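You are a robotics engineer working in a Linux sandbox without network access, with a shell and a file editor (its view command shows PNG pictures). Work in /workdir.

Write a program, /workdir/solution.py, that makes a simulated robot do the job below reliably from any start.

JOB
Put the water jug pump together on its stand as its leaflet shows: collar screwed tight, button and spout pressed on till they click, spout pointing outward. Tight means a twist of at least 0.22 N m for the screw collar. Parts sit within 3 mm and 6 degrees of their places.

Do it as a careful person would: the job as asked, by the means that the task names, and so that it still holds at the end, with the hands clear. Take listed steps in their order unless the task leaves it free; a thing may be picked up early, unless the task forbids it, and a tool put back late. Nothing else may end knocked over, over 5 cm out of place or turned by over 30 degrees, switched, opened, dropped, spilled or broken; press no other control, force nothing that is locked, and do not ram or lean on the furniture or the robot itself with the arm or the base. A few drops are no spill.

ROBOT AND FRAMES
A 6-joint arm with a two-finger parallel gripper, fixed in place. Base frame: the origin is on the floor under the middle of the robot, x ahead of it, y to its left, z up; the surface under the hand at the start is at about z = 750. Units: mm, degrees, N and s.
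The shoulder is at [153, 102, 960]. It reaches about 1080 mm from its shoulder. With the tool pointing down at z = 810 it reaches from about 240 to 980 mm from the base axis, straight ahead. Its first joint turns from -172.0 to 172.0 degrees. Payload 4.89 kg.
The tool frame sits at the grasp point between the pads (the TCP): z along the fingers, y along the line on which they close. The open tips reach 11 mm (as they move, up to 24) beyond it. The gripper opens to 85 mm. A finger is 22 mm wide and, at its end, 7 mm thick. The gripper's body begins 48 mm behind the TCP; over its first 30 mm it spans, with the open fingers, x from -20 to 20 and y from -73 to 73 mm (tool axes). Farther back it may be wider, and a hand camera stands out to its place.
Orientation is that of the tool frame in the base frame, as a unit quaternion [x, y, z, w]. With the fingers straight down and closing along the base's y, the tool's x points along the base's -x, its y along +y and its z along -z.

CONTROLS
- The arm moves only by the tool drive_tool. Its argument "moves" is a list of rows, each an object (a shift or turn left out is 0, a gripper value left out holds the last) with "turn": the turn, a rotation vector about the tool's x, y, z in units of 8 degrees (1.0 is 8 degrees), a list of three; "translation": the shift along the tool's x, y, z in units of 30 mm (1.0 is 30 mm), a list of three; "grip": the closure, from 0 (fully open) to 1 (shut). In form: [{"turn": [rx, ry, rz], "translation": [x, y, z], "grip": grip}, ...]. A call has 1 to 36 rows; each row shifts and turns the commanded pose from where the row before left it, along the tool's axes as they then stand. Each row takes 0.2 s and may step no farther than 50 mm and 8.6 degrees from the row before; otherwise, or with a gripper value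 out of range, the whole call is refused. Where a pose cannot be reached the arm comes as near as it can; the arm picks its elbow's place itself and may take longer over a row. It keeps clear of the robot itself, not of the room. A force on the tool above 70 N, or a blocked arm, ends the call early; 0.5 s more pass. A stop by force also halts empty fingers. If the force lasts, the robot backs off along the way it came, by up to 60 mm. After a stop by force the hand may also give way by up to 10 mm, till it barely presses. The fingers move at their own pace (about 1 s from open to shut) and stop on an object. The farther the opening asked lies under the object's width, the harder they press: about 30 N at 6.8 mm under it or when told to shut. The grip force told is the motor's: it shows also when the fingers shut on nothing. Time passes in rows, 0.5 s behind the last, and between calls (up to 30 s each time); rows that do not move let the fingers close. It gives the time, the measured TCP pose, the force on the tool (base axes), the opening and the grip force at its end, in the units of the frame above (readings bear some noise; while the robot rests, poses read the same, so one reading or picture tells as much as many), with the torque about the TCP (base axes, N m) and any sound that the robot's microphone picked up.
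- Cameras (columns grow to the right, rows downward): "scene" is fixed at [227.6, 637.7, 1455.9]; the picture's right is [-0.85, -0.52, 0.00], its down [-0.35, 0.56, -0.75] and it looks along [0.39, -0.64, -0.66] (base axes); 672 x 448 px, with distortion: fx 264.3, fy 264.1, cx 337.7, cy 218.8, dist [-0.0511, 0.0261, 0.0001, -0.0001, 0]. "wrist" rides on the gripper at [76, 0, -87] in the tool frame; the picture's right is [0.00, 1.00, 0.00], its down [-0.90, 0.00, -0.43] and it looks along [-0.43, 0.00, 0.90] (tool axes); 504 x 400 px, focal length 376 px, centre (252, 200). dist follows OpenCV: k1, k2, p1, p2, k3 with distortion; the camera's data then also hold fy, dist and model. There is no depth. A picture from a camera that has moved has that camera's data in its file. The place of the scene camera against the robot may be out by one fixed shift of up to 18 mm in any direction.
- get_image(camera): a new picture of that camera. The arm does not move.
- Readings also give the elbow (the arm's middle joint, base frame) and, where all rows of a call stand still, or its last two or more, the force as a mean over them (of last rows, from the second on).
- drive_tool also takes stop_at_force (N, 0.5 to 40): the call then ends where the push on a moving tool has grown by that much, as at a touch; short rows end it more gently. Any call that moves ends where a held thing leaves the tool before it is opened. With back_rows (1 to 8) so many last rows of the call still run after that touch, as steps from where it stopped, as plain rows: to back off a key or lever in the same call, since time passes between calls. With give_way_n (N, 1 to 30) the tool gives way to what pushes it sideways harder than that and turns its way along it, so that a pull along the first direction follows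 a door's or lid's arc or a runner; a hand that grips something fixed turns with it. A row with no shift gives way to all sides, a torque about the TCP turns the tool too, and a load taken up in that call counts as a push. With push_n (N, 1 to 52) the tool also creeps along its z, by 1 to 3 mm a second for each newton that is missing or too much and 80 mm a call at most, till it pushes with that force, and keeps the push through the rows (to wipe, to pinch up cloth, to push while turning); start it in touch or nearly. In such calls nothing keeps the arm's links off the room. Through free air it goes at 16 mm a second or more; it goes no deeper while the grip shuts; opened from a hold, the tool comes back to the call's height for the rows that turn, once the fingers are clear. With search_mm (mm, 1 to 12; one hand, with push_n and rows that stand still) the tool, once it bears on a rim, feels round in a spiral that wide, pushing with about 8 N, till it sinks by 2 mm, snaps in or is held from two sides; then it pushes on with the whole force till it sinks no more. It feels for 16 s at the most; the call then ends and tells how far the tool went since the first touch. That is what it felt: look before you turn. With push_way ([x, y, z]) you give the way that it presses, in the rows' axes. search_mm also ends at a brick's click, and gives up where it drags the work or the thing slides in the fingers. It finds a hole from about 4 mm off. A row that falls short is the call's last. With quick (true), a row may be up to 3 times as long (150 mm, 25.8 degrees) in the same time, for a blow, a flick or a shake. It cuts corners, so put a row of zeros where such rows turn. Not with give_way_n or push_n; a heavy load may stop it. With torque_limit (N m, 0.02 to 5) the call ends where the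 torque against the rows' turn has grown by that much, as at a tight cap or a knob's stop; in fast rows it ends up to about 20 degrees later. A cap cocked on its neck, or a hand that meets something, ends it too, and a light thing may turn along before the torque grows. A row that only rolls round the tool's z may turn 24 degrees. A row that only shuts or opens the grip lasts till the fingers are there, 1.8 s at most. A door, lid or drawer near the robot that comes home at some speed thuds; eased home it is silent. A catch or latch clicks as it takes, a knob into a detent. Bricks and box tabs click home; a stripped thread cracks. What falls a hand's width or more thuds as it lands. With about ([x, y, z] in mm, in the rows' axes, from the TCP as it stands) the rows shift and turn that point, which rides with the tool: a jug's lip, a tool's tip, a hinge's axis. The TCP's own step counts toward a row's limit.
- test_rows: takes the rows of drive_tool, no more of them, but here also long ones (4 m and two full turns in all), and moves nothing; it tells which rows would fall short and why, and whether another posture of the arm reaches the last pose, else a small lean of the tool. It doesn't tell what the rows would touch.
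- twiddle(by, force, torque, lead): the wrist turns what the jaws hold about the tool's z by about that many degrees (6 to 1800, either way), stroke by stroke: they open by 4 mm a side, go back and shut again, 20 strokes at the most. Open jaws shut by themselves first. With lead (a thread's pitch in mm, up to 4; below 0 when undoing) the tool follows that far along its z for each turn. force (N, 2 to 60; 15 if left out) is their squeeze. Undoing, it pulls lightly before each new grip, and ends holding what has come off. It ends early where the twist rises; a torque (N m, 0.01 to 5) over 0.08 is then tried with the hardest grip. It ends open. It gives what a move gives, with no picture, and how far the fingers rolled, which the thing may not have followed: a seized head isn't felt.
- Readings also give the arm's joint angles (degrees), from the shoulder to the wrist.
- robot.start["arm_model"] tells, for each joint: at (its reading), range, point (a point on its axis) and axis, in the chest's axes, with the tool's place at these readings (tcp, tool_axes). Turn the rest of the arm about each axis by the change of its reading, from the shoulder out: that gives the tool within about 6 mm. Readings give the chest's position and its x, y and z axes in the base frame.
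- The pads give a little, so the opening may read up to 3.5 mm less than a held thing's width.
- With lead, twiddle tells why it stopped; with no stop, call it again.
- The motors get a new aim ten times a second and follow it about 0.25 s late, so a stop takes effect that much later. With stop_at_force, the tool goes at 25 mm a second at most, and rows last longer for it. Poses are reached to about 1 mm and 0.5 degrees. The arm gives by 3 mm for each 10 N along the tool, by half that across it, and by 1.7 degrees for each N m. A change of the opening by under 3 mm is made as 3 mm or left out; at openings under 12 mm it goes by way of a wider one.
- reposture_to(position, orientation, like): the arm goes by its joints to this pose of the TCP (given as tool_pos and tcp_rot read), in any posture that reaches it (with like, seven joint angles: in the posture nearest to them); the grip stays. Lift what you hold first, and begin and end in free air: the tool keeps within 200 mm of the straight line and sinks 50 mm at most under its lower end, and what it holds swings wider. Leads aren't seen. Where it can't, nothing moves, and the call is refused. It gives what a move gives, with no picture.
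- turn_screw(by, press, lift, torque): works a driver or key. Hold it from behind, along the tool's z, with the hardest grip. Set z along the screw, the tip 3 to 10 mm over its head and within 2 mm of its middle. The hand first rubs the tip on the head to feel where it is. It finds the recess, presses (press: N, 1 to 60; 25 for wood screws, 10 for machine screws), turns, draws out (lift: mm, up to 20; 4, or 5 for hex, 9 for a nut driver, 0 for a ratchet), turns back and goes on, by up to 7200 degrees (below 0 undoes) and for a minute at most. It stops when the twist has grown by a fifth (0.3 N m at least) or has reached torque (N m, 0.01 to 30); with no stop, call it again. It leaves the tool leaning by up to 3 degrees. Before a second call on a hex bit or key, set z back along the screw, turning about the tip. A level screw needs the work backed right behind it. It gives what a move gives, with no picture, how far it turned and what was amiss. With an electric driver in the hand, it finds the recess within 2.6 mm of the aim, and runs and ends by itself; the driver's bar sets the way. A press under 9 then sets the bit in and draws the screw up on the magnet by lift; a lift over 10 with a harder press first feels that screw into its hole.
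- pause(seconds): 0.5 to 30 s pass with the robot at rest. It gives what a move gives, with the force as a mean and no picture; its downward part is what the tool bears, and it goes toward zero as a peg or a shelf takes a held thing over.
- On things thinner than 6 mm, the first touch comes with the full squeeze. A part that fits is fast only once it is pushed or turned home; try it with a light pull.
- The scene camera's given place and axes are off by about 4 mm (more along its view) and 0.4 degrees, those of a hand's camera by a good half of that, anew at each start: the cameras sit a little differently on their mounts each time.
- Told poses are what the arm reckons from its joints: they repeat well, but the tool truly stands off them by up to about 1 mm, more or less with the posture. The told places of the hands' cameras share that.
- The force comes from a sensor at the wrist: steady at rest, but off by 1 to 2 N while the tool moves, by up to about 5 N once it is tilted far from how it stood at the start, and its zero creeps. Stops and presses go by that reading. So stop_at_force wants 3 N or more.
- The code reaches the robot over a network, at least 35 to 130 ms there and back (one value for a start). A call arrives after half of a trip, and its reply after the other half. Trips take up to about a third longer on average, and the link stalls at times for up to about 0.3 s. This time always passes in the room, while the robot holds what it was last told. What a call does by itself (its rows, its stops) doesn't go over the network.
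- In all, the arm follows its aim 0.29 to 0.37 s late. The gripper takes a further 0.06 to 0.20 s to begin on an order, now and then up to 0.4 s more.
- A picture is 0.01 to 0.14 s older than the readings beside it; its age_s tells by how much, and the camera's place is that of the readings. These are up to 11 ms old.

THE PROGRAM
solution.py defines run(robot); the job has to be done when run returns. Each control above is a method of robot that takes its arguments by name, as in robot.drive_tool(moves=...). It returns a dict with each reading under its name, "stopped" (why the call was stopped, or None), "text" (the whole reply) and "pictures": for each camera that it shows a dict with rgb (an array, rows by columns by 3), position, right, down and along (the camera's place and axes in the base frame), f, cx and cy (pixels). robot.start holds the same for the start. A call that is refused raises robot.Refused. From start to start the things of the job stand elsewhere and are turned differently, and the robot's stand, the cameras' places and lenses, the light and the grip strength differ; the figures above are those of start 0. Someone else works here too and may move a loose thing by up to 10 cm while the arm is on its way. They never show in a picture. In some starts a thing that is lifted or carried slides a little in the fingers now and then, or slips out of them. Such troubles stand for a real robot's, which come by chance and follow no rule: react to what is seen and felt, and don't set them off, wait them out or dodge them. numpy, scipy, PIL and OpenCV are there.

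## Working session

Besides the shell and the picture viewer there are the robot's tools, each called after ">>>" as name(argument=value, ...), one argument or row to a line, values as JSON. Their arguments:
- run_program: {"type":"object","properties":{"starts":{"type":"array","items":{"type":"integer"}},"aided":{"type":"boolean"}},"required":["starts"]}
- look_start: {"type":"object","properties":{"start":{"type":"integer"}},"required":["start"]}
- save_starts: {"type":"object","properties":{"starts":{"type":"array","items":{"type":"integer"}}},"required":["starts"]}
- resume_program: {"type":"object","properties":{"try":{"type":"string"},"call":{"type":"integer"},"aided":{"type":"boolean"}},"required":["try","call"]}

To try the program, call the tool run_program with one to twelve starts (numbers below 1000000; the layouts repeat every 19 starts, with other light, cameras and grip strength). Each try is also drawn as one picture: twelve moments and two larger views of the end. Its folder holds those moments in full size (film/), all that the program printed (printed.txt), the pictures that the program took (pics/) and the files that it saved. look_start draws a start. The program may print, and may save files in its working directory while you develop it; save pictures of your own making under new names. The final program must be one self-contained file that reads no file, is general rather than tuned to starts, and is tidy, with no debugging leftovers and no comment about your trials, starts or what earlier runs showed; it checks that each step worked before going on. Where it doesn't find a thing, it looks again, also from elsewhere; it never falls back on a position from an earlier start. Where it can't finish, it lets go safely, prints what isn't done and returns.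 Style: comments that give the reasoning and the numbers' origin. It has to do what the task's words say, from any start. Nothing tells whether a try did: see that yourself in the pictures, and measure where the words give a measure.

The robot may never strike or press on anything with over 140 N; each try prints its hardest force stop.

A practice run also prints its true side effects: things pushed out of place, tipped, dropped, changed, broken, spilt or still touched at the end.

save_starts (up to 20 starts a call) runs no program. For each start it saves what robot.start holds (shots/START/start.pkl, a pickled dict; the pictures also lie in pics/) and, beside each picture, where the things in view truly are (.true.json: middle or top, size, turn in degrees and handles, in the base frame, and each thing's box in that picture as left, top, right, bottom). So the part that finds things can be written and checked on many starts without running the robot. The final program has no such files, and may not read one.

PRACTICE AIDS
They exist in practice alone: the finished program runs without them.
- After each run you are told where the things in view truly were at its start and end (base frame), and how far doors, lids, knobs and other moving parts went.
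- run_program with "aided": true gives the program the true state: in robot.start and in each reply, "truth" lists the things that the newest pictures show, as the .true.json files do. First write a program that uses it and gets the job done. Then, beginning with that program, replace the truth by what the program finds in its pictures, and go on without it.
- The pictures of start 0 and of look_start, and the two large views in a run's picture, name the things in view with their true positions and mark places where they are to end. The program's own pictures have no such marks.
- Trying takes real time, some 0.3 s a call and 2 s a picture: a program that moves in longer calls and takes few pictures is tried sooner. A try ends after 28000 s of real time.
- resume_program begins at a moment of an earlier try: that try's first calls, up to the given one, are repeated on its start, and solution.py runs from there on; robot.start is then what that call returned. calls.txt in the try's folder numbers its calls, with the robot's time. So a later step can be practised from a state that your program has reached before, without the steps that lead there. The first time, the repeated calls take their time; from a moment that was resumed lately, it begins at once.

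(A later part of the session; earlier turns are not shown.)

```bash
cd /workdir && cat src/a_geom.py src/b_shape.py src/c_parts.py src/d_hand.py
```

```text
import re
from contextlib import suppress
from functools import cached_property, lru_cache
from itertools import product, takewhile

import cv2
import numpy as np
from scipy.spatial import cKDTree
from scipy.spatial.transform import Rotation

# ---------------------------------------------------------------------------
# Poses are 4 x 4 matrices; lengths in mm, angles in degrees.
# ---------------------------------------------------------------------------
EX, EY, EZ = np.eye(3)
TABLE = 750.0  # height of the work surface, as the task gives it


def pose(at=(0, 0, 0), turn=None):
    m = np.eye(4)
    m[:3, 3] = at
    if turn is not None:
        m[:3, :3] = turn
    return m


def spin(vector):
    return cv2.Rodrigues(np.radians(np.asarray(vector, float)))[0]


def turn_of(matrix):
    return Rotation.from_matrix(matrix[:3, :3]).as_rotvec(degrees=True)


def inv(m):
    return pose(-m[:3, :3].T @ m[:3, 3], m[:3, :3].T)


def apply(m, points):
    return np.asarray(points, float) @ m[:3, :3].T + m[:3, 3]


def norm(v):
    return np.linalg.norm(v, axis=-1)


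def unit(v):
    return v / np.maximum(norm(v), 1e-9)[..., None]


def wrap(angle):
    return (angle + 180.0) % 360.0 - 180.0


def heading(v):
    return float(np.degrees(np.arctan2(v[1], v[0])))


def angle_between(a, b):
    return float(np.degrees(np.arctan2(norm(np.cross(a, b)), a @ b)))


def swing(a, b):
    """The shortest turn that takes direction a to direction b."""
    return spin(unit(np.cross(a, b)) * angle_between(a, b))


def tilt_of(m):
    return angle_between(m[:3, 2], EZ)


def upright(at, yaw=0.0):
    return pose(at, spin(EZ * yaw))


def raised(m, by):
    return pose(EZ * by) @ m


def grid(xs, ys, zs=(0,)):
    return np.stack(np.meshgrid(xs, ys, zs, indexing="ij"), -1).reshape(-1, 3).astype(float)

# ---------------------------------------------------------------------------
# Shapes: what a thing's outline looks like from any side.
# ---------------------------------------------------------------------------
class Shape:
    """A rigid thing made of turned pieces, prisms and pipes."""
    SPACING = 2.5  # between outline points, about 5 px in a close view

    def __init__(self, rough=0.0):
        self.rough = rough               # how far flutes and ribs stand out of the shape
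        self.creases = np.zeros((0, 6))  # sharp edges: point, tangent
        self.hoops = np.zeros((0, 8))    # round walls: middle, axis, radius, slope
        self.skin = np.zeros((0, 3))     # points all over the surface
        self.solids = []
        self.thin = False
        self.round = True                # the same all round its z axis

    @cached_property
    def bounds(self):
        return np.array([self.skin.min(0) - 1.5, self.skin.max(0) + 1.5])

    @cached_property
    def middle(self):
        return self.bounds.mean(0)

    @cached_property
    def radius(self):
        return norm(self.skin - self.middle).max()

    def _along(self, a, b):
        count = max(1, round(norm(b - a) / self.SPACING))
        return a + ((np.arange(count) + 0.5) / count)[:, None] * (b - a)

    def _circle(self, radius):
        count = max(8, round(2 * np.pi * radius / self.SPACING))
        a = np.arange(count) * 2 * np.pi / count
        return np.c_[np.cos(a), np.sin(a), 0 * a]

    @staticmethod
    def _section(polygon):
        """A test for points in a polygon that is shrunk by 0.5 mm, so that an edge does not hide itself."""
        low = polygon.min(0) - 2
        mask = np.zeros(((polygon.max(0) + 2 - low) * 4).astype(int)[::-1], np.uint8)
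        cv2.fillPoly(mask, [np.round((polygon - low) * 4).astype(np.int32)], 1)
        mask = cv2.erode(mask, np.ones((5, 5), np.uint8)) > 0
        return lambda a, b: mask[np.clip((b - low[1]) * 4 + 0.5, 0, mask.shape[0] - 1).astype(int),
                                 np.clip((a - low[0]) * 4 + 0.5, 0, mask.shape[1] - 1).astype(int)]

    def lathe(self, profile, rims, at=(0, 0, 0)):
        """A turned piece. profile: (r, z) corners, anticlockwise; rims: those that show as edges."""
        profile, at = np.array(profile, float), np.array(at, float)
        for r, z in rims:
            u = self._circle(r)
            self.creases = np.r_[self.creases, np.c_[at + r * u + z * EZ, np.cross(EZ, u)]]
        for a, b in zip(profile, np.roll(profile, -1, 0)):
            for r, z in self._along(a, b):
                self.skin = np.r_[self.skin, at + r * self._circle(r) + z * EZ]
                if r > 0 and b[1] - a[1] > 0.5 * norm(b - a) and norm(b - a) > 1.9:
                    self.hoops = np.r_[self.hoops, [[*(at + z * EZ), *EZ, r, (b[0] - a[0]) / (b[1] - a[1])]]]
        within = self._section(np.where(profile == 0, [-2, 0], profile))
        self.solids.append(lambda p: within(np.hypot(p[..., 0] - at[0], p[..., 1] - at[1]), p[..., 2] - at[2]))
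        return self

    def lines(self, *corners):
        """Sharp edges from corner to corner."""
        for a, b in zip(np.array(corners[:-1], float), np.array(corners[1:], float)):
            points = self._along(a, b)
            self.creases = np.r_[self.creases, np.c_[points, 0 * points + unit(b - a)]]
        return self

    def prism(self, section, x0, x1):
        """A bar along x with the given (y, z) section."""
        section = np.c_[np.zeros(len(section)), section]
        for a, b in zip(section, np.roll(section, -1, 0)):
            self.lines(b + x0 * EX, a + x0 * EX, a + x1 * EX, b + x1 * EX)
            face = self._along(a, b)[:, None] + self._along(x0 * EX, x1 * EX)
            self.skin = np.r_[self.skin, face.reshape(-1, 3)]
        within = self._section(section[:, 1:])
        self.solids.append(lambda p: within(p[..., 1], p[..., 2]) & (p[..., 0] > x0 + 0.5) & (p[..., 0] < x1 - 0.5))
        self.round = False
        return self

    def pipe(self, path, radius):
        """A round pipe along a line of points."""
        path = np.array(path, float)
        middles = []
        for a, b in zip(path[:-1], path[1:]):
            axis = unit(b - a)
            for middle in self._along(a, b):
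                middles.append(middle)
                self.hoops = np.r_[self.hoops, [[*middle, *axis, radius, 0]]]
                self.skin = np.r_[self.skin, middle + radius * self._circle(radius) @ swing(EZ, axis).T]
        tree = cKDTree(middles[1:-1])
        self.solids.append(lambda p: tree.query(p, distance_upper_bound=radius)[0] < radius - 0.5)
        self.round = False
        return self

    def wire(self, path):
        """A wire: so thin that it shows as one line and hides nothing."""
        self.creases = np.c_[path, unit(np.gradient(path, axis=0))]
        self.skin, self.thin = path, True
        return self

    def holds(self, points):
        """Which points (shape's frame) lie in the material."""
        return np.any([solid(points) for solid in self.solids] + [np.zeros(points.shape[:-1], bool)], 0)

    def hides(self, points, eye):
        """Which points this shape hides from the eye (all in the shape's frame)."""
        low, high = self.bounds
        ray = unit(eye - points)
        near, far = np.sort([(low - points) / (ray + 1e-9), (high - points) / (ray + 1e-9)], 0)
        near, far = np.maximum(near.max(1), 1.2), np.minimum(far.min(1), norm(eye - points))
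        hidden, some = np.zeros(len(points), bool), far > near
        stride = max(1.2, self.radius / 40)
        if some.any():
            steps = np.minimum(near[some, None] + np.arange(0, (far - near).max(), stride), far[some, None])
            hidden[some] = self.holds(points[some, None] + steps[..., None] * ray[some, None]).any(1)
        return hidden

    def outline(self, eye):
        """Points and tangents of all edges that the eye (shape's frame) sees."""
        middle, axis, radius, slope = self.hoops[:, :3], self.hoops[:, 3:6], self.hoops[:, 6], self.hoops[:, 7]
        height = ((eye - middle) * axis).sum(1)
        across = eye - middle - height[:, None] * axis
        cosine = (radius + slope * height) / np.maximum(norm(across), 1e-6)  # where a ray grazes the wall
        grazed, edges = np.abs(cosine) < 0.95, [self.creases]
        for side in (1, -1):
            sine = side * np.sqrt(np.maximum(1 - cosine ** 2, 0))
            out = cosine[:, None] * unit(across) + sine[:, None] * np.cross(axis, unit(across))
            edges.append(np.c_[middle + radius[:, None] * out, unit(axis + slope[:, None] * out)][grazed])
        edges = np.concatenate(edges)
        edges = edges[~self.hides(edges[:, :3], eye)]
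        return edges[:, :3], edges[:, 3:]


    def sketch(self, eye):
        """A coarse outline for searching: some 70 points, kept in store for sight lines 12 degrees apart."""
        sight = eye - self.middle
        turn = spin(EZ * (heading(sight) if self.round else 0))
        points, tangents = self._sketch(tuple(np.round(5 * unit(sight @ turn))))
        return points @ turn.T, tangents @ turn.T

    @lru_cache(maxsize=None)
    def _sketch(self, sight):
        points, tangents = self.outline(self.middle + (300 + self.radius) * unit(np.array(sight)))
        some, apart = [], np.full(len(points), np.inf)
        while len(some) < min(len(points), 70):  # spread evenly, so that a small feature counts
            some.append(apart.argmax())
            apart = np.minimum(apart, norm(points - points[some[-1]]))
        return points[some], tangents[some]

# ---------------------------------------------------------------------------
# The things of the job. Sizes were measured in close pictures, to about 0.2 mm.
# Each part's z runs up its axis from its foot; x points to the pump's outlet.
# ---------------------------------------------------------------------------
def bar(half_width, z0, z1):
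    return [(-half_width, z0), (half_width, z0), (half_width, z1), (-half_width, z1)]


def coil():
    """Nine right-hand turns, of which the first and the last lie nearly flat."""
    turns = np.arange(0, 9, 1 / 32)
    z = np.interp(turns, [0, 1, 8, 9], [0.7, 1.9, 63.1, 64.3])
    return np.c_[13.5 * np.cos(2 * np.pi * turns), 13.5 * np.sin(2 * np.pi * turns), z]


PRONG = [(19.1, 24), (19.1, 80), (10.8, 80), (7.85, 75.4), (7.85, 58)]
FOLDS = 13.1 + 8.1 * np.arange(5)


def printed(*corners):
    """A closed outline on the leaflet's face, from points (across, up the face)."""
    return np.array([(x, -97 + 0.483 * s, 5 + 0.875 * s) for x, s in corners + corners[:1]])


# The leaflet is an A3 tent card, x to its right, y to its back. It bears three dark pictures of the stand.
PRINTS = [printed((-172, 243), (-106, 226), (-130, 190), (-197, 207)), printed((29, 60), (94, 46), (72, 12), (9, 27)),
          printed((107, 77), (186, 77), (186, 15), (107, 15))]
LEAFLET = (Shape().prism([(-97, 0), (96, 0), (46.5, 265), (-97, 5)], -210, 210)
           .lines(*PRINTS[0]).lines(*PRINTS[1]).lines(*PRINTS[2]))
BOARD = Shape().prism(bar(100, 0, 8), -100, 100)
# The two boards carry a holder each: its place on the board, and its shape.
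HOLDERS = [(at, Shape().lathe([(6.5, 8), (13.8, 8), (13.8, top), (6.5, top)], [(13.8, top), (6.5, top), (13.8, 8)]))
           for at, top in (((-54, 49, 0), 40), ((-2, 54, 0), 28))]
STAND = (Shape()
         .lathe([(20.5, 24), (27.7, 24), (27.7, 62.4), (26, 65.2), (21.2, 65.2), (20.5, 62)],
                [(26, 65.2), (21.2, 65.2), (27.7, 62.4), (27.7, 24)])
         .prism(PRONG + [(-y, z) for y, z in PRONG[::-1]], 36.3, 48.5)
         .prism(bar(75, 0, 23.2), -79.8, 110.2))
BUNG = Shape().lathe([(8.8, 0), (18.3, 0), (19.8, 7.9), (26.8, 7.9), (26.8, 16), (8.8, 16)],
                     [(26.8, 16), (8.8, 16), (26.8, 7.9), (18.3, 0), (8.8, 0)])
BODY = (Shape()
        .lathe([(28.7, 0), (32.2, 0), (32.2, 29.4), (30.3, 34.9), (24.7, 34.9), (24.7, 45), (25.2, 46), (25.2, 57),
                (22.8, 57), (22.8, 34), (8, 34), (6.5, 32), (6.5, 28), (28.7, 28)],
               [(25.2, 57), (22.8, 57), (32.2, 0), (28.7, 0), (30.3, 34.9), (24.7, 34.9), (6.5, 32)])
        .lathe([(0, 17.7), (9.4, 17.7), (9.4, 40.8), (6.6, 40.8), (6.6, 22), (0, 22)],
               [(9.4, 40.8), (6.6, 40.8), (9.4, 17.7)], at=(64.8, 0, 0))
        .prism(bar(6.7, 18.4, 25.8), 32, 56))
RISER = Shape().lathe([(0, 0), (5.2, 0), (6, 3), (6, 45.6), (11.1, 45.6), (11.1, 48.6), (6, 48.6), (6, 66), (5, 68), (0, 68)],
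                      [(3.6, 68), (11.1, 48.6), (11.1, 45.6), (5.2, 0)])
RING = Shape().lathe([(6.35, 0), (11.1, 0), (11.1, 14), (6.35, 14)], [(11.1, 14), (6.35, 14), (11.1, 0), (6.35, 0)])
SPRING = Shape().wire(coil())
BELLOWS = Shape().lathe([(18.9, 0), (19.3, 0), (21.3, 2), (21.3, 6), (24.6, 6), (24.6, 9), (17.6, 9)]
                        + [corner for z in FOLDS for corner in ((20.6, z), (17.6, z + 4))]
                        + [(17.6, 51), (18.9, 51), (18.9, 53.8), (4.9, 53.8), (4.9, 62.5), (4, 64), (0, 64),
                           (0, 49), (15.5, 49), (15.5, 3)],
                        [(19.1, 0), (24.6, 6), (24.6, 9), (18.9, 51), (18.9, 53.8), (3.8, 64)] + [(20.6, z) for z in FOLDS])
COLLAR = Shape(rough=0.6).lathe([(26.8, 0), (28.95, 0), (28.95, 20), (21.1, 20), (21.1, 18), (26.8, 18)],
                                [(28.95, 20), (21.1, 20), (28.95, 0), (26.8, 0)])
BUTTON = Shape().lathe([(0, 0), (24.6, 0), (24.6, 14.8), (23, 16.3), (12, 18.3), (0, 19)], [(24.6, 0), (24.5, 14.8), (5.2, 0)])
SPOUT = (Shape()
         .lathe([(0, 0), (3.3, 0), (4.8, 2.3), (4.8, 12), (9, 12), (9, 32.1), (0, 32.1)], [(9, 12), (9, 32.1), (3.3, 0)])
         .pipe([(x, 0, z) for x, z in ((0, 32.1), (0, 60.4), (1, 66.1), (4, 71), (8.5, 74.6), (14, 76.3), (50, 81),
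                                       (55.3, 80.7), (60.1, 78.7), (64, 75.1), (66.4, 70.5), (70.7, 57.4))], 5.1))


class Part:
    """One loose part.
    seat: where its foot ends up, in the stand's frame.
    hosts: the parts that guide it there, first to last.
    pinches: heights on its axis, or points, to grip it at, best first.
    drop: from how high it finds its own way to the seat.
    proud: how far above the seat it rests until it is screwed or pressed home.
    straddle: the opening at which the finger tips bear on its top.
    tip: the lean from which it falls back onto its foot; 0.7 of the angle at which it would balance.
    beds: for a part that is not round, the directions in it that can point down when it lies at rest.
    lean: how far the hand may lean as it brings the part; a leaning hand is about 1 mm less exact.
    doubt: how far its height may be misjudged; a coil looks much the same half a pitch higher and half a turn round."""

    def __init__(self, name, shape, colour, seat, hosts, pinches, drop, tip, proud=0, straddle=0, beds=(),
                 reversible=False, lean=63, doubt=0):
        self.name, self.shape, self.colour, self.seat, self.hosts = name, shape, colour, pose(seat), hosts
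        self.pinches = [pinch * EZ if np.isscalar(pinch) else pinch for pinch in pinches]
        self.drop, self.tip, self.proud = drop, tip, proud
        self.straddle, self.reversible, self.lean, self.doubt = straddle, reversible, lean, doubt
        self.beds = [unit(np.array(bed, float)) for bed in beds or ((0, 0, -1), (1, 0, 0))]
        # Orientations to try in a search, some 22 degrees apart: a fit finds its way from half of that.
        if shape.round:
            self.rests = [spin(EZ * yaw) @ spin(EY * tilt) for tilt in np.arange(0, 91 if reversible else 181, 22.5)
                          for yaw in np.linspace(0, 360, max(1, round(16 * np.sin(np.radians(tilt)))), endpoint=False)]
        else:
            self.rests = [spin(EZ * yaw) @ swing(bed, -EZ) for bed in self.beds for yaw in range(0, 360, 12)]


GREY, YELLOW, BLUE, RED = (10, 10, 9), (180, 138, 42), (45, 85, 130), (175, 60, 48)
bung = Part("neck bung", BUNG, YELLOW, (0, 0, 57), (), (9, 12), 6.5, 55, straddle=30)
body = Part("pump body", BODY, BLUE, (0, 0, 43), (), (41, 47, 15), 8, 30, straddle=42,
            beds=((0, 0, -1), (0.36, 0.93, 0), (0.36, -0.93, 0), (0.01, 0, 1)))
riser = Part("riser tube", RISER, GREY, (0, 0, 32), (body,), (55, 59, 63), 32, 0)
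ring = Part("valve ring", RING, RED, (0, 0, 81), (riser,), (11, 8), 17.5, 35, straddle=15, reversible=True)
spring = Part("pump spring", SPRING, GREY, (0, 0, 78), (ring,), (33, 42, 51), 12, 10, reversible=True, doubt=4.5)
bellows = Part("pump bellows", BELLOWS, GREY, (0, 0, 94), (spring, body), (24, 34, 44), 6, 15)
collar = Part("screw collar", COLLAR, BLUE, (0, 0, 87), (bellows, body), (8, 12), 3, 50, proud=8, straddle=46, lean=25)
button = Part("press button", BUTTON, RED, (0, 0, 148), (bellows,), (7, 10), 3, 52, proud=1.5, lean=25)
spout = Part("pump spout", SPOUT, GREY, (64.8, 0, 72.5), (body,), (37.2, 46, 53, 24, (32, 0, 78.6)), 6, 0, proud=1.5,
             beds=((0, 0, -1), (0, 1, 0), (0, -1, 0)))
PARTS = [bung, body, riser, ring, spring, bellows, collar, button, spout]  # the leaflet's steps 2 to 10


# ---------------------------------------------------------------------------
# The robot's own shape and reach.
# ---------------------------------------------------------------------------
DOWN = np.diag([-1.0, 1.0, -1.0])  # fingers down, camera towards the robot
FULL_GAP = 85.3
SHOULDER = np.array([60.0, 0.0, 960.0])  # where the first two joint axes cross (arm_model)
UPPER_ARM, FOREARM, SIDE_STEP, WRIST, HAND = 425.0, 392.0, 133.9, 100.0, 242.0  # link lengths (arm_model)


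def tip_reach(gap):
    """How far the tips reach beyond the TCP: they swing on 55 mm links, 24 mm out when shut, 11 when open."""
    return 24.2 - 55 + np.sqrt(55 ** 2 - (gap / 2 - 7) ** 2)


def hand_boxes(gap):
    """The hand as boxes in the tool frame: low corners, high corners, and the room each wants round it.
    The sizes are the data sheet's and those seen in pictures. The two pads come first, the camera last."""
    tip, y = tip_reach(gap), gap / 2
    finger = [(11, y, y + 7.5, tip - 38, tip, 0.5),
              (8, y + 7, y + 16, tip - 20, tip - 8, 0.5),
              (9, y + 7, y + 23, tip - 38, tip - 20, 1),
              (19, max(7, y - 1), y + 32, tip - 52, tip - 38, 1),
              (20, max(7, y / 2 + 3), min(y + 44, 73), -50, tip - 52, 1)]
    boxes = [(-x, min(s * y0, s * y1), z0, x, max(s * y0, s * y1), z1, room)
             for x, y0, y1, z0, z1, room in finger for s in (1, -1)]
    boxes += [(-20, -73, -90, 20, 73, -48, 1),
              (-39, -45, -195, 39, 45, -78, 3),
              (-62, -18, -140, -39, 18, -80, 3),
              (39, -26, -135, 110, 26, -70, 4)]
    boxes = np.array(boxes, float)
    return boxes[:, :3], boxes[:, 3:6], boxes[:, 6]


def posture(tcp, lenient=False):
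    """For a tool pose: the angles of turret, pitch, side tilt and roll, and points along the wrist and
    forearm. Unless lenient, None where the arm, elbow up, does not get there with some travel to spare."""
    along = tcp[:3, 2]
    wrist = tcp[:3, 3] - HAND * along - SHOULDER
    turret = heading(wrist) - np.degrees(np.arcsin(SIDE_STEP / max(norm(wrist[:2]), SIDE_STEP)))
    out = np.array([np.cos(np.radians(turret)), np.sin(np.radians(turret)), 0])
    side = np.array([-out[1], out[0], 0])
    link = unit(np.cross(along, side))
    end = wrist - WRIST * link - SIDE_STEP * side
    span = norm(end)
    reach = (span ** 2 + UPPER_ARM ** 2 - FOREARM ** 2) / (2 * span)
    elbow = (reach * end + np.sqrt(max(UPPER_ARM ** 2 - reach ** 2, 0)) * np.cross(end, side)) / span
    roll = heading((-link @ tcp[:3, 0], link @ tcp[:3, 1]))
    tilt = np.degrees(np.arcsin(along @ side))
    # Tilted by over 45 degrees towards the forearm, the camera meets it; the robot's mast stands behind it on the right.
    if not lenient and not (230 < span < UPPER_ARM + FOREARM - 8 and abs(roll) < 168 and -44 < tilt < 68
                            and norm(wrist[:2]) > 200 and end @ out > 60 and elbow @ out > (-80 if turret > 15 else -230)):
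        return None
    points = [wrist + 30 * along, wrist - 20 * along, wrist - WRIST * link + 10 * side,
              end + 60 * side, end, 0.75 * end + 0.25 * elbow, 0.5 * (end + elbow)]
    return np.array([turret, heading((link @ out, link[2])), tilt, roll]), SHOULDER + np.array(points)


def attitude(turret, pitch, tilt, roll):
    """The tool's orientation from the angles of posture()."""
    return spin(EZ * turret) @ spin(-EY * pitch) @ spin(EX * tilt) @ DOWN @ spin(EZ * roll)


def outward(point):
    """The heading from the robot's turret to a point."""
    return heading(point - SHOULDER)
```

```bash
cd /workdir && cat src/g_plan.py src/h_arm.py; cat dev/build.sh dev/trace.py dev/brief.sh dev/ed.py
```

```text
# ---------------------------------------------------------------------------
# Planning: how to hold a part, and how to get about without touching anything.
# ---------------------------------------------------------------------------
RELEASE = 8       # the fingers let go by opening this much
STAND_OFF = 60    # a grasp is approached, and left, from this far back along the fingers
JOINT = 45 * unit(grid((-1, 0, 1), (-1, 0, 1), (-1, 0)))  # the lower half of a wrist joint's housing


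@lru_cache(maxsize=None)
def hand_points(gap):
    """Points all over the fingers, and all over the rest of the hand."""
    groups = [], []
    for low, high, room in zip(*hand_boxes(gap)):
        points = grid(*[np.linspace(a, b, int((b - a) / (2 + 2 * room)) + 2) for a, b in zip(low, high)])
        groups[int(room > 1)].append(points[((points == low) | (points == high)).any(1)])
    return [np.concatenate(group) for group in groups]


def hand_lack(terrain, tcp, gap, side=2):
    """How far the hand has to go up to be clear; its bulky parts are known less well and get more room."""
    fingers, rest = hand_points(round(gap))
    return max(terrain.lack(apply(tcp, fingers), side) + 0.5, terrain.lack(apply(tcp, rest), max(side, 8)) + 6)


def strain(terrain, tcp):
    """A cost for the arm's posture: infinite where it does not get there or would touch something."""
    stance = posture(tcp)
    if stance is None or terrain.lack((stance[1][:, None] + JOINT).reshape(-1, 3), 20) > -10:
        return np.inf
    return abs(stance[0][3]) / 120 + angle_between(tcp[:3, 2], -EZ) / 12


def route(terrain, start, goal, gap, load, floor):
    """Poses from over start to over goal: an arc round the turret, pulled in if need be to pass the leaflet,
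    that rises and falls once and keeps hand and load (points in the tool frame) 20 mm off all things."""
    ends = np.array([start[:3, 3], goal[:3, 3]]) - SHOULDER
    radii, angles = norm(ends[:, :2]), [posture(tcp, lenient=True)[0] for tcp in (start, goal)]
    count = int(max(norm(ends[1] - ends[0]) / 25, np.abs(angles[1] - angles[0]).max() / 8)) + 2
    found = []
    for side, pull in [(side, pull) for side in (20, 8) for pull in (0, 80, 160, 240, 320)]:
        if found and (side < 20 or pull > min(found, key=lambda pair: pair[0])[0] * 3):
            break
        path, heights = [], []
        for share in np.linspace(0, 1, count):
            radius = max(np.interp(share, (0, 1), radii) - pull * np.sin(np.pi * share), min(450, *radii))
            about = spin(EZ * (heading(ends[0]) + share * wrap(heading(ends[1]) - heading(ends[0]))))
            tcp = pose(SHOULDER + about @ [radius, 0, np.interp(share, (0, 1), ends[:, 2])],
                       attitude(*(angles[0] + share * (angles[1] - angles[0]))))
            points = apply(tcp, np.r_[load, hand_points(round(gap))[0][::7]])
            lack = max(hand_lack(terrain, tcp, gap, side), terrain.lack(points, side)) + side
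            path.append(tcp)
            heights.append(tcp[2, 3] + max(0, lack, floor - points[:, 2].min()))
        heights = np.maximum(heights, np.maximum(np.r_[heights[1:], 0], np.r_[0, heights[:-1]]))
        heights = np.minimum(np.maximum.accumulate(heights), np.maximum.accumulate(heights[::-1])[::-1])
        if heights.max() < TABLE + 600:
            path = [raised(tcp, z - tcp[2, 3]) for tcp, z in zip(path, heights)]
            fine = [strain(terrain, tcp) < np.inf for tcp in path[1:]]
            if all(fine) or not posture(start) and fine[-1] and fine == sorted(fine):  # it may start out of bounds
                found.append((heights.max() - max(start[2, 3], goal[2, 3]) + pull / 3, path))
    if not found:
        raise Trouble("no free way")
    return min(found, key=lambda pair: pair[0])[1]


class Grip:
    """A part in the fingers: its pose in the tool frame, and its width there."""

    def __init__(self, part, held, width, cost=0.0):
        self.part, self.held, self.width, self.cost = part, held, width, cost
        self.sag = 0  # how much farther out it may hang

    @property
    def points(self):
        points = apply(self.held, self.part.shape.skin[::3])
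        return np.r_[points, points + self.sag * EZ] if self.sag else points

    def clashes(self, gap):
        """Whether the hand, opened so far, meets the part on its way in."""
        low, high, room = hand_boxes(gap)
        low[:, 2] = -np.inf
        points = self.points[:, None]
        return bool(((points > low - room[:, None]) & (points < high + room[:, None])).all(2).any())


def in_fingers(grip, view, others):
    """The pose in the tool frame that the view shows a held part to have, if any. The pads keep it in their middle plane,
    but it may have slid along them or swung between them. The view tells the distance of the coil, and of the little
    that shows of the spout, to 2 mm only, so these are taken to slide straight unless they are plainly elsewhere."""
    shape, pinch = grip.part.shape, pose(EZ * (tip_reach(grip.width) - 6))
    vague = grip.part in (spring, spout)

    def fitted(start, across, swung, turned):
        def nudged(x):
            return pinch @ pose(x[:3], spin(x[3:6])) @ inv(pinch) @ start @ upright((0, 0, 0), x[6])
        x, share, count = adjust(shape, [view], lambda x, _: inv(view.camera) @ view.tool @ nudged(x),
                                 (across, 0.2, 2, 0.5, swung, 0.5, turned), reaches=(6, 4, 2, 2), others=others)
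        return Match(nudged(x), share, count)

    slides = grid(np.arange(-14, 15, 1.5), (0,), np.arange(-12, 28, 1.5)) @ view.tool[:3, :3].T
    swings = [pinch @ pose(turn=spin(EY * angle)) @ inv(pinch) for angle in range(-48, 49, 6)]
    finds = sorted((scan(shape, [view], view.tool @ swung @ grip.held, slides, 2) for swung in swings),
                   key=lambda find: -find[0])
    same = fitted(grip.held, *((0.03, 0.1, 4 if grip.part is spring else 0.5) if vague else (2, 4, 4)))
    other = best(fitted(inv(view.tool) @ place, 2, 4, 4) for _, place in finds[:4])
    if other.share > SURE and other.count > 40 and other.merit > (1.4 if vague else 1.15) * same.merit:
        return other.place
    return same.place if same.share > 0.28 else None


@lru_cache(maxsize=None)
def grips(part):
    """All ways to pinch a part across its axis, the fingers slanting to that axis by up to 135 degrees.
    The pinch lies 4 mm inside the pads' ends; with a slant, as far inside one of their corners."""
    slants = [(sign * slant, corner) for slant in (10, 20, 30, 45, 60, 120, 135) for sign in (1, -1) for corner in (7, -7)]
    found = []
    for (rank, point), (slant, corner), yaw in product(enumerate(part.pinches), slants + [(0, 0), (90, 0), (-90, 0)],
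                                                       (0,) if part.shape.round else range(0, 360, 15)):
        inside = np.array([corner * np.clip(1.5 * np.sin(np.radians(2 * slant)), -1, 1), 0, -4])
        tips = pose(point, spin(EZ * yaw) @ spin(EY * slant) @ DOWN) @ pose(-inside)
        skin = apply(inv(tips), part.shape.skin)
        under = skin[(np.abs(skin[:, 0]) < 11) & (np.abs(skin[:, 2] + 19) < 19), 1]
        pinched = skin[norm((skin - inside)[:, ::2]) < 5, 1]
        if len(pinched) and np.abs(under).max() < np.ptp(pinched) / 2 + 1:
            width = 2 * np.abs(under).max()
            grip = Grip(part, pose(EZ * tip_reach(width)) @ inv(tips), width, rank + abs(slant) / 15)
            if not grip.clashes(width + 3) and not grip.clashes(width + 14):
                found.append(grip)
    return found


def delivery(grip, goal, terrain, near=None):
    """The best way to bring a held part to its goal: a cost, the tool's pose with the part there, and how far
    above that it has to be let go so that the fingers can open. None if there is no way.
    The spout may go in pointing sideways if it must, to be turned afterwards."""
    part, found = grip.part, []
    for yaw in range(0, 360, 15) if part.shape.round else range(-135, 136, 15) if part is spout else (0,):
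        if near is None or not part.shape.round:
            tcp = goal @ upright((0, 0, 0), yaw) @ inv(grip.held)
        else:  # counted from the part's present turn, so that it need not turn at all
            now = near @ grip.held
            tcp = pose(goal[:3, 3], spin(EZ * yaw) @ swing(now[:3, 2], EZ) @ now[:3, :3]) @ inv(grip.held)
        if angle_between(tcp[:3, 2], -EZ) < part.lean and posture(tcp):
            lift = max(0, *(hand_lack(terrain, tcp, grip.width + more) for more in (0, RELEASE)))
            if lift <= part.drop:
                cost = lift / 4 + (8 + abs(yaw) / 90) * (part is spout and yaw != 0)
                cost += max(strain(terrain, raised(tcp, up)) for up in (0, 120))
                if near is not None and norm((tcp - near)[:2, 3]) < 40:
                    cost += norm(turn_of(inv(near) @ tcp)) / 5
                found.append((cost, tcp, lift))
    return min((way for way in found if way[0] < np.inf), key=lambda way: way[0], default=None)


def rest_for(grip):
    """How to set down a part that can't be delivered as it is held: a cost, the tool's orientation, and the direction
    in the tool frame that then settles downward. Upright if it can stand and the hand, leaning by 50 degrees at most,
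    gets it near enough to that; else lying; else as it hangs."""
    part, found = grip.part, [(40, DOWN, EZ)]
    for rank, bed in enumerate(part.beds[:3]):
        down = grip.held[:3, :3] @ bed
        if rank and part.shape.round:  # it lies as well on any side, so take the one that faces away from the hand
            axis = grip.held[:3, 2]
            down = unit(EZ - axis[2] * axis + 1e-3 * grip.held[:3, 0])
        lean = angle_between(down, EZ)
        spare = (part.tip if rank == 0 else 12) if part.tip or rank else -90
        if lean - spare <= 50:
            eased = spin(unit(np.cross(down, EZ)) * max(0, lean - 45)) @ down
            found.append((14 + 12 * bool(rank) + lean / 30, DOWN @ swing(eased, EZ), down))
    return min(found, key=lambda way: way[0])


def grasp(part, place, goal, terrain, near=None):
    """The best way to take a part from its place: a cost, the grip, the tool's pose and how far to open.
    One from which it can go straight to its goal is preferred to one that needs a second grasp."""
    places = [place] + [flipped(part, place)] * (part.reversible and tilt_of(place) > 60)
    if part.shape.round:  # turned about its axis, starting from where the fingers close level
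        middle = apply(place, part.shape.middle)
        levels = [spin(EZ * heading(place[:3, 2])) @ spin(EY * tilt_of(place)) if tilt_of(place) > 5
                  else spin(EZ * outward(middle)) for place in places]
        places = [pose(middle, level @ spin(EZ * yaw)) @ pose(-part.shape.middle)
                  for level in levels for yaw in range(0, 360, 15)]
    options = []
    for grip in grips(part):
        for tcp in (place @ inv(grip.held) for place in places):
            if tcp[2, 2] < -0.55 and abs(tcp[2, 1]) < 0.45:
                turn = 0 if near is None else norm(turn_of(inv(near) @ tcp)) / 20
                options.append((grip.cost + 6 * abs(tcp[2, 1]) + turn, grip, tcp))
    onward, choice = {}, (np.inf, None, None, None)
    for cost, grip, tcp in sorted(options, key=lambda option: option[0]):
        if cost + onward.get(grip, 0) >= choice[0] or not posture(tcp) or hand_lack(terrain, tcp, grip.width) > 0:
            continue
        # Wide open and with 6 mm to spare all round is best; less is accepted at a cost.
        for rank, (more, side) in enumerate(((20, 6), (14, 4), (10, 2))):
            opening = min(grip.width + more, FULL_GAP)
            if hand_lack(terrain, tcp, opening, side) <= 0:
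                cost += 1.5 * rank + max(strain(terrain, raised(tcp @ pose(-EZ * back), up))
                                         for back, up in ((0, 0), (0, 70), (STAND_OFF, 70)))
                if cost < choice[0] and grip not in onward:
                    onward[grip] = (delivery(grip, goal, terrain) or rest_for(grip))[0]
                if cost + onward.get(grip, 0) < choice[0]:
                    choice = cost + onward[grip], grip, tcp, opening
                break
    return choice


def parking(grip, bench, near):
    """The tool's pose for setting a held part down on a free patch of the table, turned so as to suit the next grasp."""
    part, terrain = grip.part, bench.terrain()
    _, turn, down = rest_for(grip)
    spots = apply(bench.leaflet, grid(range(-420, 421, 20), range(-440, -139, 20)))
    # Free for 100 mm all round is best; and it should be near, and at a middling reach.
    cost = sum(100.0 * (terrain.height(spots, side) > TABLE + 0.1) for side in (40, 40, 40, 40, 70, 100))
    cost += 0.2 * norm((spots - near[:3, 3])[:, :2]) + np.maximum(np.abs(norm((spots - SHOULDER)[:, :2]) - 580) - 120, 0)
    for spot in spots[np.argsort(cost)[:40]]:
        ways = []
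        for yaw in range(0, 360, 30):
            tcp = pose((0, 0, 0), spin(EZ * yaw) @ turn)
            tcp[:3, 3] = spot - apply(tcp @ grip.held, part.shape.middle)
            fall = hand_lack(terrain, tcp, grip.width + RELEASE) - terrain.lack(apply(tcp, grip.points))
            if fall < 15:
                tcp = raised(tcp, terrain.lack(apply(tcp, grip.points)) + max(fall, 0))
                cost = max(fall, 0) + max(strain(terrain, raised(tcp, up)) for up in (0, 100))
                if cost < np.inf:
                    place = pose(spot, swing(tcp[:3, :3] @ down, -EZ) @ (tcp @ grip.held)[:3, :3]) @ pose(-part.shape.middle)
                    place = raised(place, terrain.lack(apply(place, part.shape.skin)))
                    ways.append((cost + min(grasp(part, place, bench.goal(part), terrain)[0], 100), tcp))
        if ways:
            return min(ways, key=lambda way: way[0])[1]
    raise Trouble(f"no place to set the {part.name} down")


def sight(terrain, mount, point, distance, turn):
    """A tool pose from which the camera sees a point, a little above the picture's middle and so over the fingers."""
    for more, aside, lean in [(more, aside, lean) for more in (0, 50, 100) for aside in (0, -25, 25)
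                              for lean in (0, 10, -10, 20, -20, 30, 40)]:
        turned = pose(point, spin(EZ * outward(point)) @ spin(-EY * lean) @ spin(EZ * (turn + aside)) @ DOWN)
        tcp = turned @ pose(-apply(mount, (distance + more) * unit(np.array([0, -0.1, 1]))))
        if hand_lack(terrain, tcp, FULL_GAP, 20) < -20 and max(strain(terrain, raised(tcp, up)) for up in (0, 40)) < np.inf:
            return tcp
    raise Trouble("no place to look from")


# ---------------------------------------------------------------------------
# The arm.
# ---------------------------------------------------------------------------
def between(a, b, share):
    return pose(a[:3, 3] + share * (b[:3, 3] - a[:3, 3]), a[:3, :3] @ spin(share * turn_of(inv(a) @ b)))


def alike(a, b, shift, turn):
    return norm((a - b)[:3, 3]) < shift and norm(turn_of(inv(a) @ b)) < turn


class Arm:
    def __init__(self, robot):
        self.robot, self.reply = robot, robot.start
        self.aim = self.tcp  # rows count from the commanded pose, so it is tracked here
        self.clicked = False
        self.told_mount = self.mount = inv(self.tcp) @ camera_of(robot.start["pictures"]["wrist"])

    @property
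    def tcp(self):
        return pose(self.reply["tool_pos"], Rotation.from_quat(self.reply["tcp_rot"]).as_matrix())

    @property
    def gap(self):
        return self.reply["finger_gap"]

    @property
    def squeezes(self):
        return self.reply["gripper_force"] > 6

    @property
    def torque(self):
        """About the vertical; above 0 the hand meets resistance to a turn that tightens."""
        return self.reply["ft_torque"][2]

    def look(self):
        return View(self.robot.get_image(camera="wrist")["pictures"]["wrist"], self.gap, self.told_mount, self.mount)

    def drive(self, rows, **options):
        """Runs the rows; tells whether they ran to their end and the tool got there."""
        self.reply = self.robot.drive_tool(moves=rows, **options)
        self.clicked |= bool(re.search(r"heard:.*(snap|click)", self.reply["text"]))
        for row in rows:
            self.aim = self.aim @ pose(np.multiply(row.get("translation", [0, 0, 0]), 30),
                                       spin(np.multiply(row.get("turn", [0, 0, 0]), 8)))
        arrived = not self.reply["stopped"] and ("push_n" in options or alike(self.aim, self.tcp, 6, 3))
        # Landings scatter by 0.3 mm, so the tracked pose is only eased towards them, unless it is plainly off.
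        self.aim = between(self.aim, self.tcp, 0.25) if arrived and alike(self.aim, self.tcp, 1.5, 0.7) else self.tcp
        return arrived

    def move(self, *path, step=45.0, **options):
        """Goes through the poses in straight lines, by at most step mm and 8 degrees a row."""
        rows, last = [], self.aim
        for start, goal in zip((self.aim, *path), path):
            count = int(max(norm((goal - start)[:3, 3]) / step, norm(turn_of(inv(start) @ goal)) / 8.2)) + 1
            for now in (between(start, goal, (i + 1) / count) for i in range(count)):
                change, last = inv(last) @ now, now
                rows.append({"translation": (change[:3, 3] / 30).tolist(), "turn": (turn_of(change) / 8).tolist()})
        return all(self.drive(rows[i:i + 36], **options) for i in range(0, len(rows), 36))

    def roll(self, angle, count, **options):
        return self.drive([{"turn": [0, 0, angle / count / 8]}] * count, **options)

    def open_to(self, gap):
        self.drive([{"grip": float(np.clip(1 - gap / FULL_GAP, 0, 1))}])
#!/bin/bash
cd /workdir
if [ "$1" = final ]; then cat src/[a-z]_*.py > solution.py; else cat src/[a-z]_*.py dev/trace.py > solution.py; fi
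python3 -m py_compile solution.py && wc -l solution.py


# ===== development wrapper =====
import time as _time, pickle as _pickle, traceback as _tb
np.set_printoptions(precision=1,suppress=True,linewidth=200)
_S={'pic':0,'call':0,'truth':{},'depth':0,'t0':_time.process_time()}
_F=open('trace.txt','w')
def _p(*a): print('%4d %3d %4.0f'%(_S['call'],_S['pic'],_time.process_time()-_S['t0']),'  '*_S['depth']+' '.join(str(x) for x in a),file=_F,flush=True)
def _d(T): return '%s t%.1f y%.0f'%(T[:3,3],tilt_of(T),heading(T[:3,0]))
def _e(part,place):
    t=_S['truth'].get(part.name)
    return '' if t is None else 'ERR %s tilt %.0f/%d'%(apply(place,part.shape.middle)-t['centre'],tilt_of(place),t['tilt'])
def _wrap(cls,name,after=None,enter=False):
    f=getattr(cls,name)
    def g(self,*a,**k):
        tag=name+' '+' '.join(x.name if isinstance(x,Part) else str(x) for x in list(a)+list(k.values()) if isinstance(x,(Part,bool,int,float,tuple)))
        if enter: _p('>',tag); _S['depth']+=1
        try: r=f(self,*a,**k)
        except Exception as e:
            _S['depth']-=enter; _p('!',tag,repr(e)); raise
        _S['depth']-=enter
        if after: 
            s=after(self,r,*a,**k)
            if s is not None: _p(tag,s)
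        return r
    setattr(cls,name,g)
def _drive(self,r,rows,**k):
    _S['call']+=1; R=self.reply; heard=[l for l in R['text'].split('\n') if l.startswith('heard') or 'out of reach' in l]
    if not r or heard or 'push_n' in k or (len(rows)==1 and 'turn' in rows[0] and 'translation' not in rows[0]):
        return '%s tcp %s F %s T %s gap %s/%s %s %s'%(r,self.tcp[:3,3],R['wrist_force'],R['ft_torque'],R['finger_gap'],R['gripper_force'],(R['stopped'] or '')[:60],heard)
_wrap(Arm,'drive',_drive)
def _look(self):
    r=self.robot.get_image(camera='wrist'); _S['pic']+=1; _S['call']+=1
    _S['truth'].update({t['name']:t for t in r.get('truth',[])})
    j=_S['job']; b=j.bench; e=dict(gap=self.gap,truth=dict(_S['truth']),held=j.grip and (j.grip.part.name,j.grip.held.copy(),j.grip.width))
    if b: e.update(leaflet=b.leaflet,stand=b.stand,boards=[p for _,p in b.boards],holders=[(int(s is HOLDERS[1][1]),p) for s,p in b.holders],loose={p.name:v.copy() for p,v in b.loose.items()},seated={p.name:v.copy() for p,v in b.seated.items()})
    _L['pics'][_S['pic']]=e; _L.update(told=self.told_mount,mount=self.mount,stand=b and b.stand)
    return View(r['pictures']['wrist'],self.gap,self.told_mount,self.mount)
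Arm.look=_look
_L={'pics':{}}
_wrap(Job,'__init__',lambda s,r,*a:_S.update(job=s))
_wrap(Job,'find_leaflet',lambda s,r:_d(r))
_wrap(Job,'explore',lambda s,r:'stand %s mount %s boards %d '%(_d(s.bench.stand),(s.arm.mount-s.arm.told_mount)[:3,3],len(s.bench.boards))+'missing %s'%[p.name for p in PARTS if p not in s.bench.loose],True)
_wrap(Job,'survey',lambda s,r,*a:len(r))
_wrap(Job,'fit',lambda s,r,p:r,True)
_wrap(Job,'locate',lambda s,r,p:_d(s.bench.loose[p])+' '+_e(p,s.bench.loose[p]))
_wrap(Job,'take',lambda s,r,p:'gap %.1f force %.0f slant %.0f pose %s'%(s.arm.gap,s.arm.reply['gripper_force'],angle_between(s.grip.held[:3,2],-EZ),posture(s.arm.aim,True)[0].round()))
_wrap(Job,'line_up',lambda s,r,p,high:r if not r else None)
_wrap(Job,'insert',lambda s,r,p:'%s at %s'%(r,_d(inv(s.bench.stand)@s.arm.tcp@s.grip.held)))
_wrap(Job,'inspect',lambda s,r,p:'%s %s'%(None if r is None else round(r,1),_d(s.bench.seated[p])+' '+_e(p,s.bench.stand@s.bench.seated[p]) if p in s.bench.seated else 'loose '+_d(inv(s.bench.stand)@s.bench.loose[p])+_e(p,s.bench.loose[p])))
_wrap(Job,'drag',lambda s,r,p:'',True); _wrap(Job,'set_down',lambda s,r:'',True); _wrap(Job,'press',lambda s,r,*a:r,True); _wrap(Job,'screw',lambda s,r:r,True); _wrap(Job,'correct_spout',lambda s,r:r,True)
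_wrap(Bench,'follow_stand',lambda s,r,*a:'gone %.1f'%r if r>1 else None)
_wrap(Bench,'find',lambda s,r,p,*a:'%.2f %s'%(r.share,_d(r.place) if r.count else '') if r.share<0.45 else None)
_in=in_fingers
def in_fingers(grip,view,others):
    r=_in(grip,view,others); m=grip.part.shape.middle
    if r is None: _p('in_fingers None'); return r
    _p('in_fingers',apply(r,m)-apply(grip.held,m),turn_of(r@inv(grip.held)),'%.2f'%fit(grip.part.shape,[view],view.tool@r,(.1,)*6,reaches=(2,)).share,_e(grip.part,view.tool@r)); return r
_run=run
def run(robot):
    try: _run(robot)
    except Exception: _tb.print_exc(file=__import__('sys').stdout); raise
    finally: _pickle.dump(_L,open('log.pkl','wb'))
    _p('end')
#!/bin/bash
# the unusual lines of runs
for d in "$@"; do echo "== $d"; grep -hE "! |False$|None|set_down|gone [0-9]{2}|gone [3-9]|left the|missing \['|Not done|together|Traceback|Error| end$" $d/trace.txt $d/printed.txt | grep -v "drive 4 False" | grep -vE "! (take|locate|insert|line_up|set_down|inspect)|Trying|> " | cut -c1-170 | head -${N:-14}; done
def edit(name,*pairs):
    p='/workdir/src/'+name; s=open(p).read()
    for a,b in zip(pairs[::2],pairs[1::2]):
        assert s.count(a)==1,(name,s.count(a),a)
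        s=s.replace(a,b)
    open(p,'w').write(s)
def between(name,a,b,new):
    p='/workdir/src/'+name; s=open(p).read(); i=s.index(a); j=s.index(b,i) if b else len(s)
    open(p,'w').write(s[:i]+new+s[j:])
```

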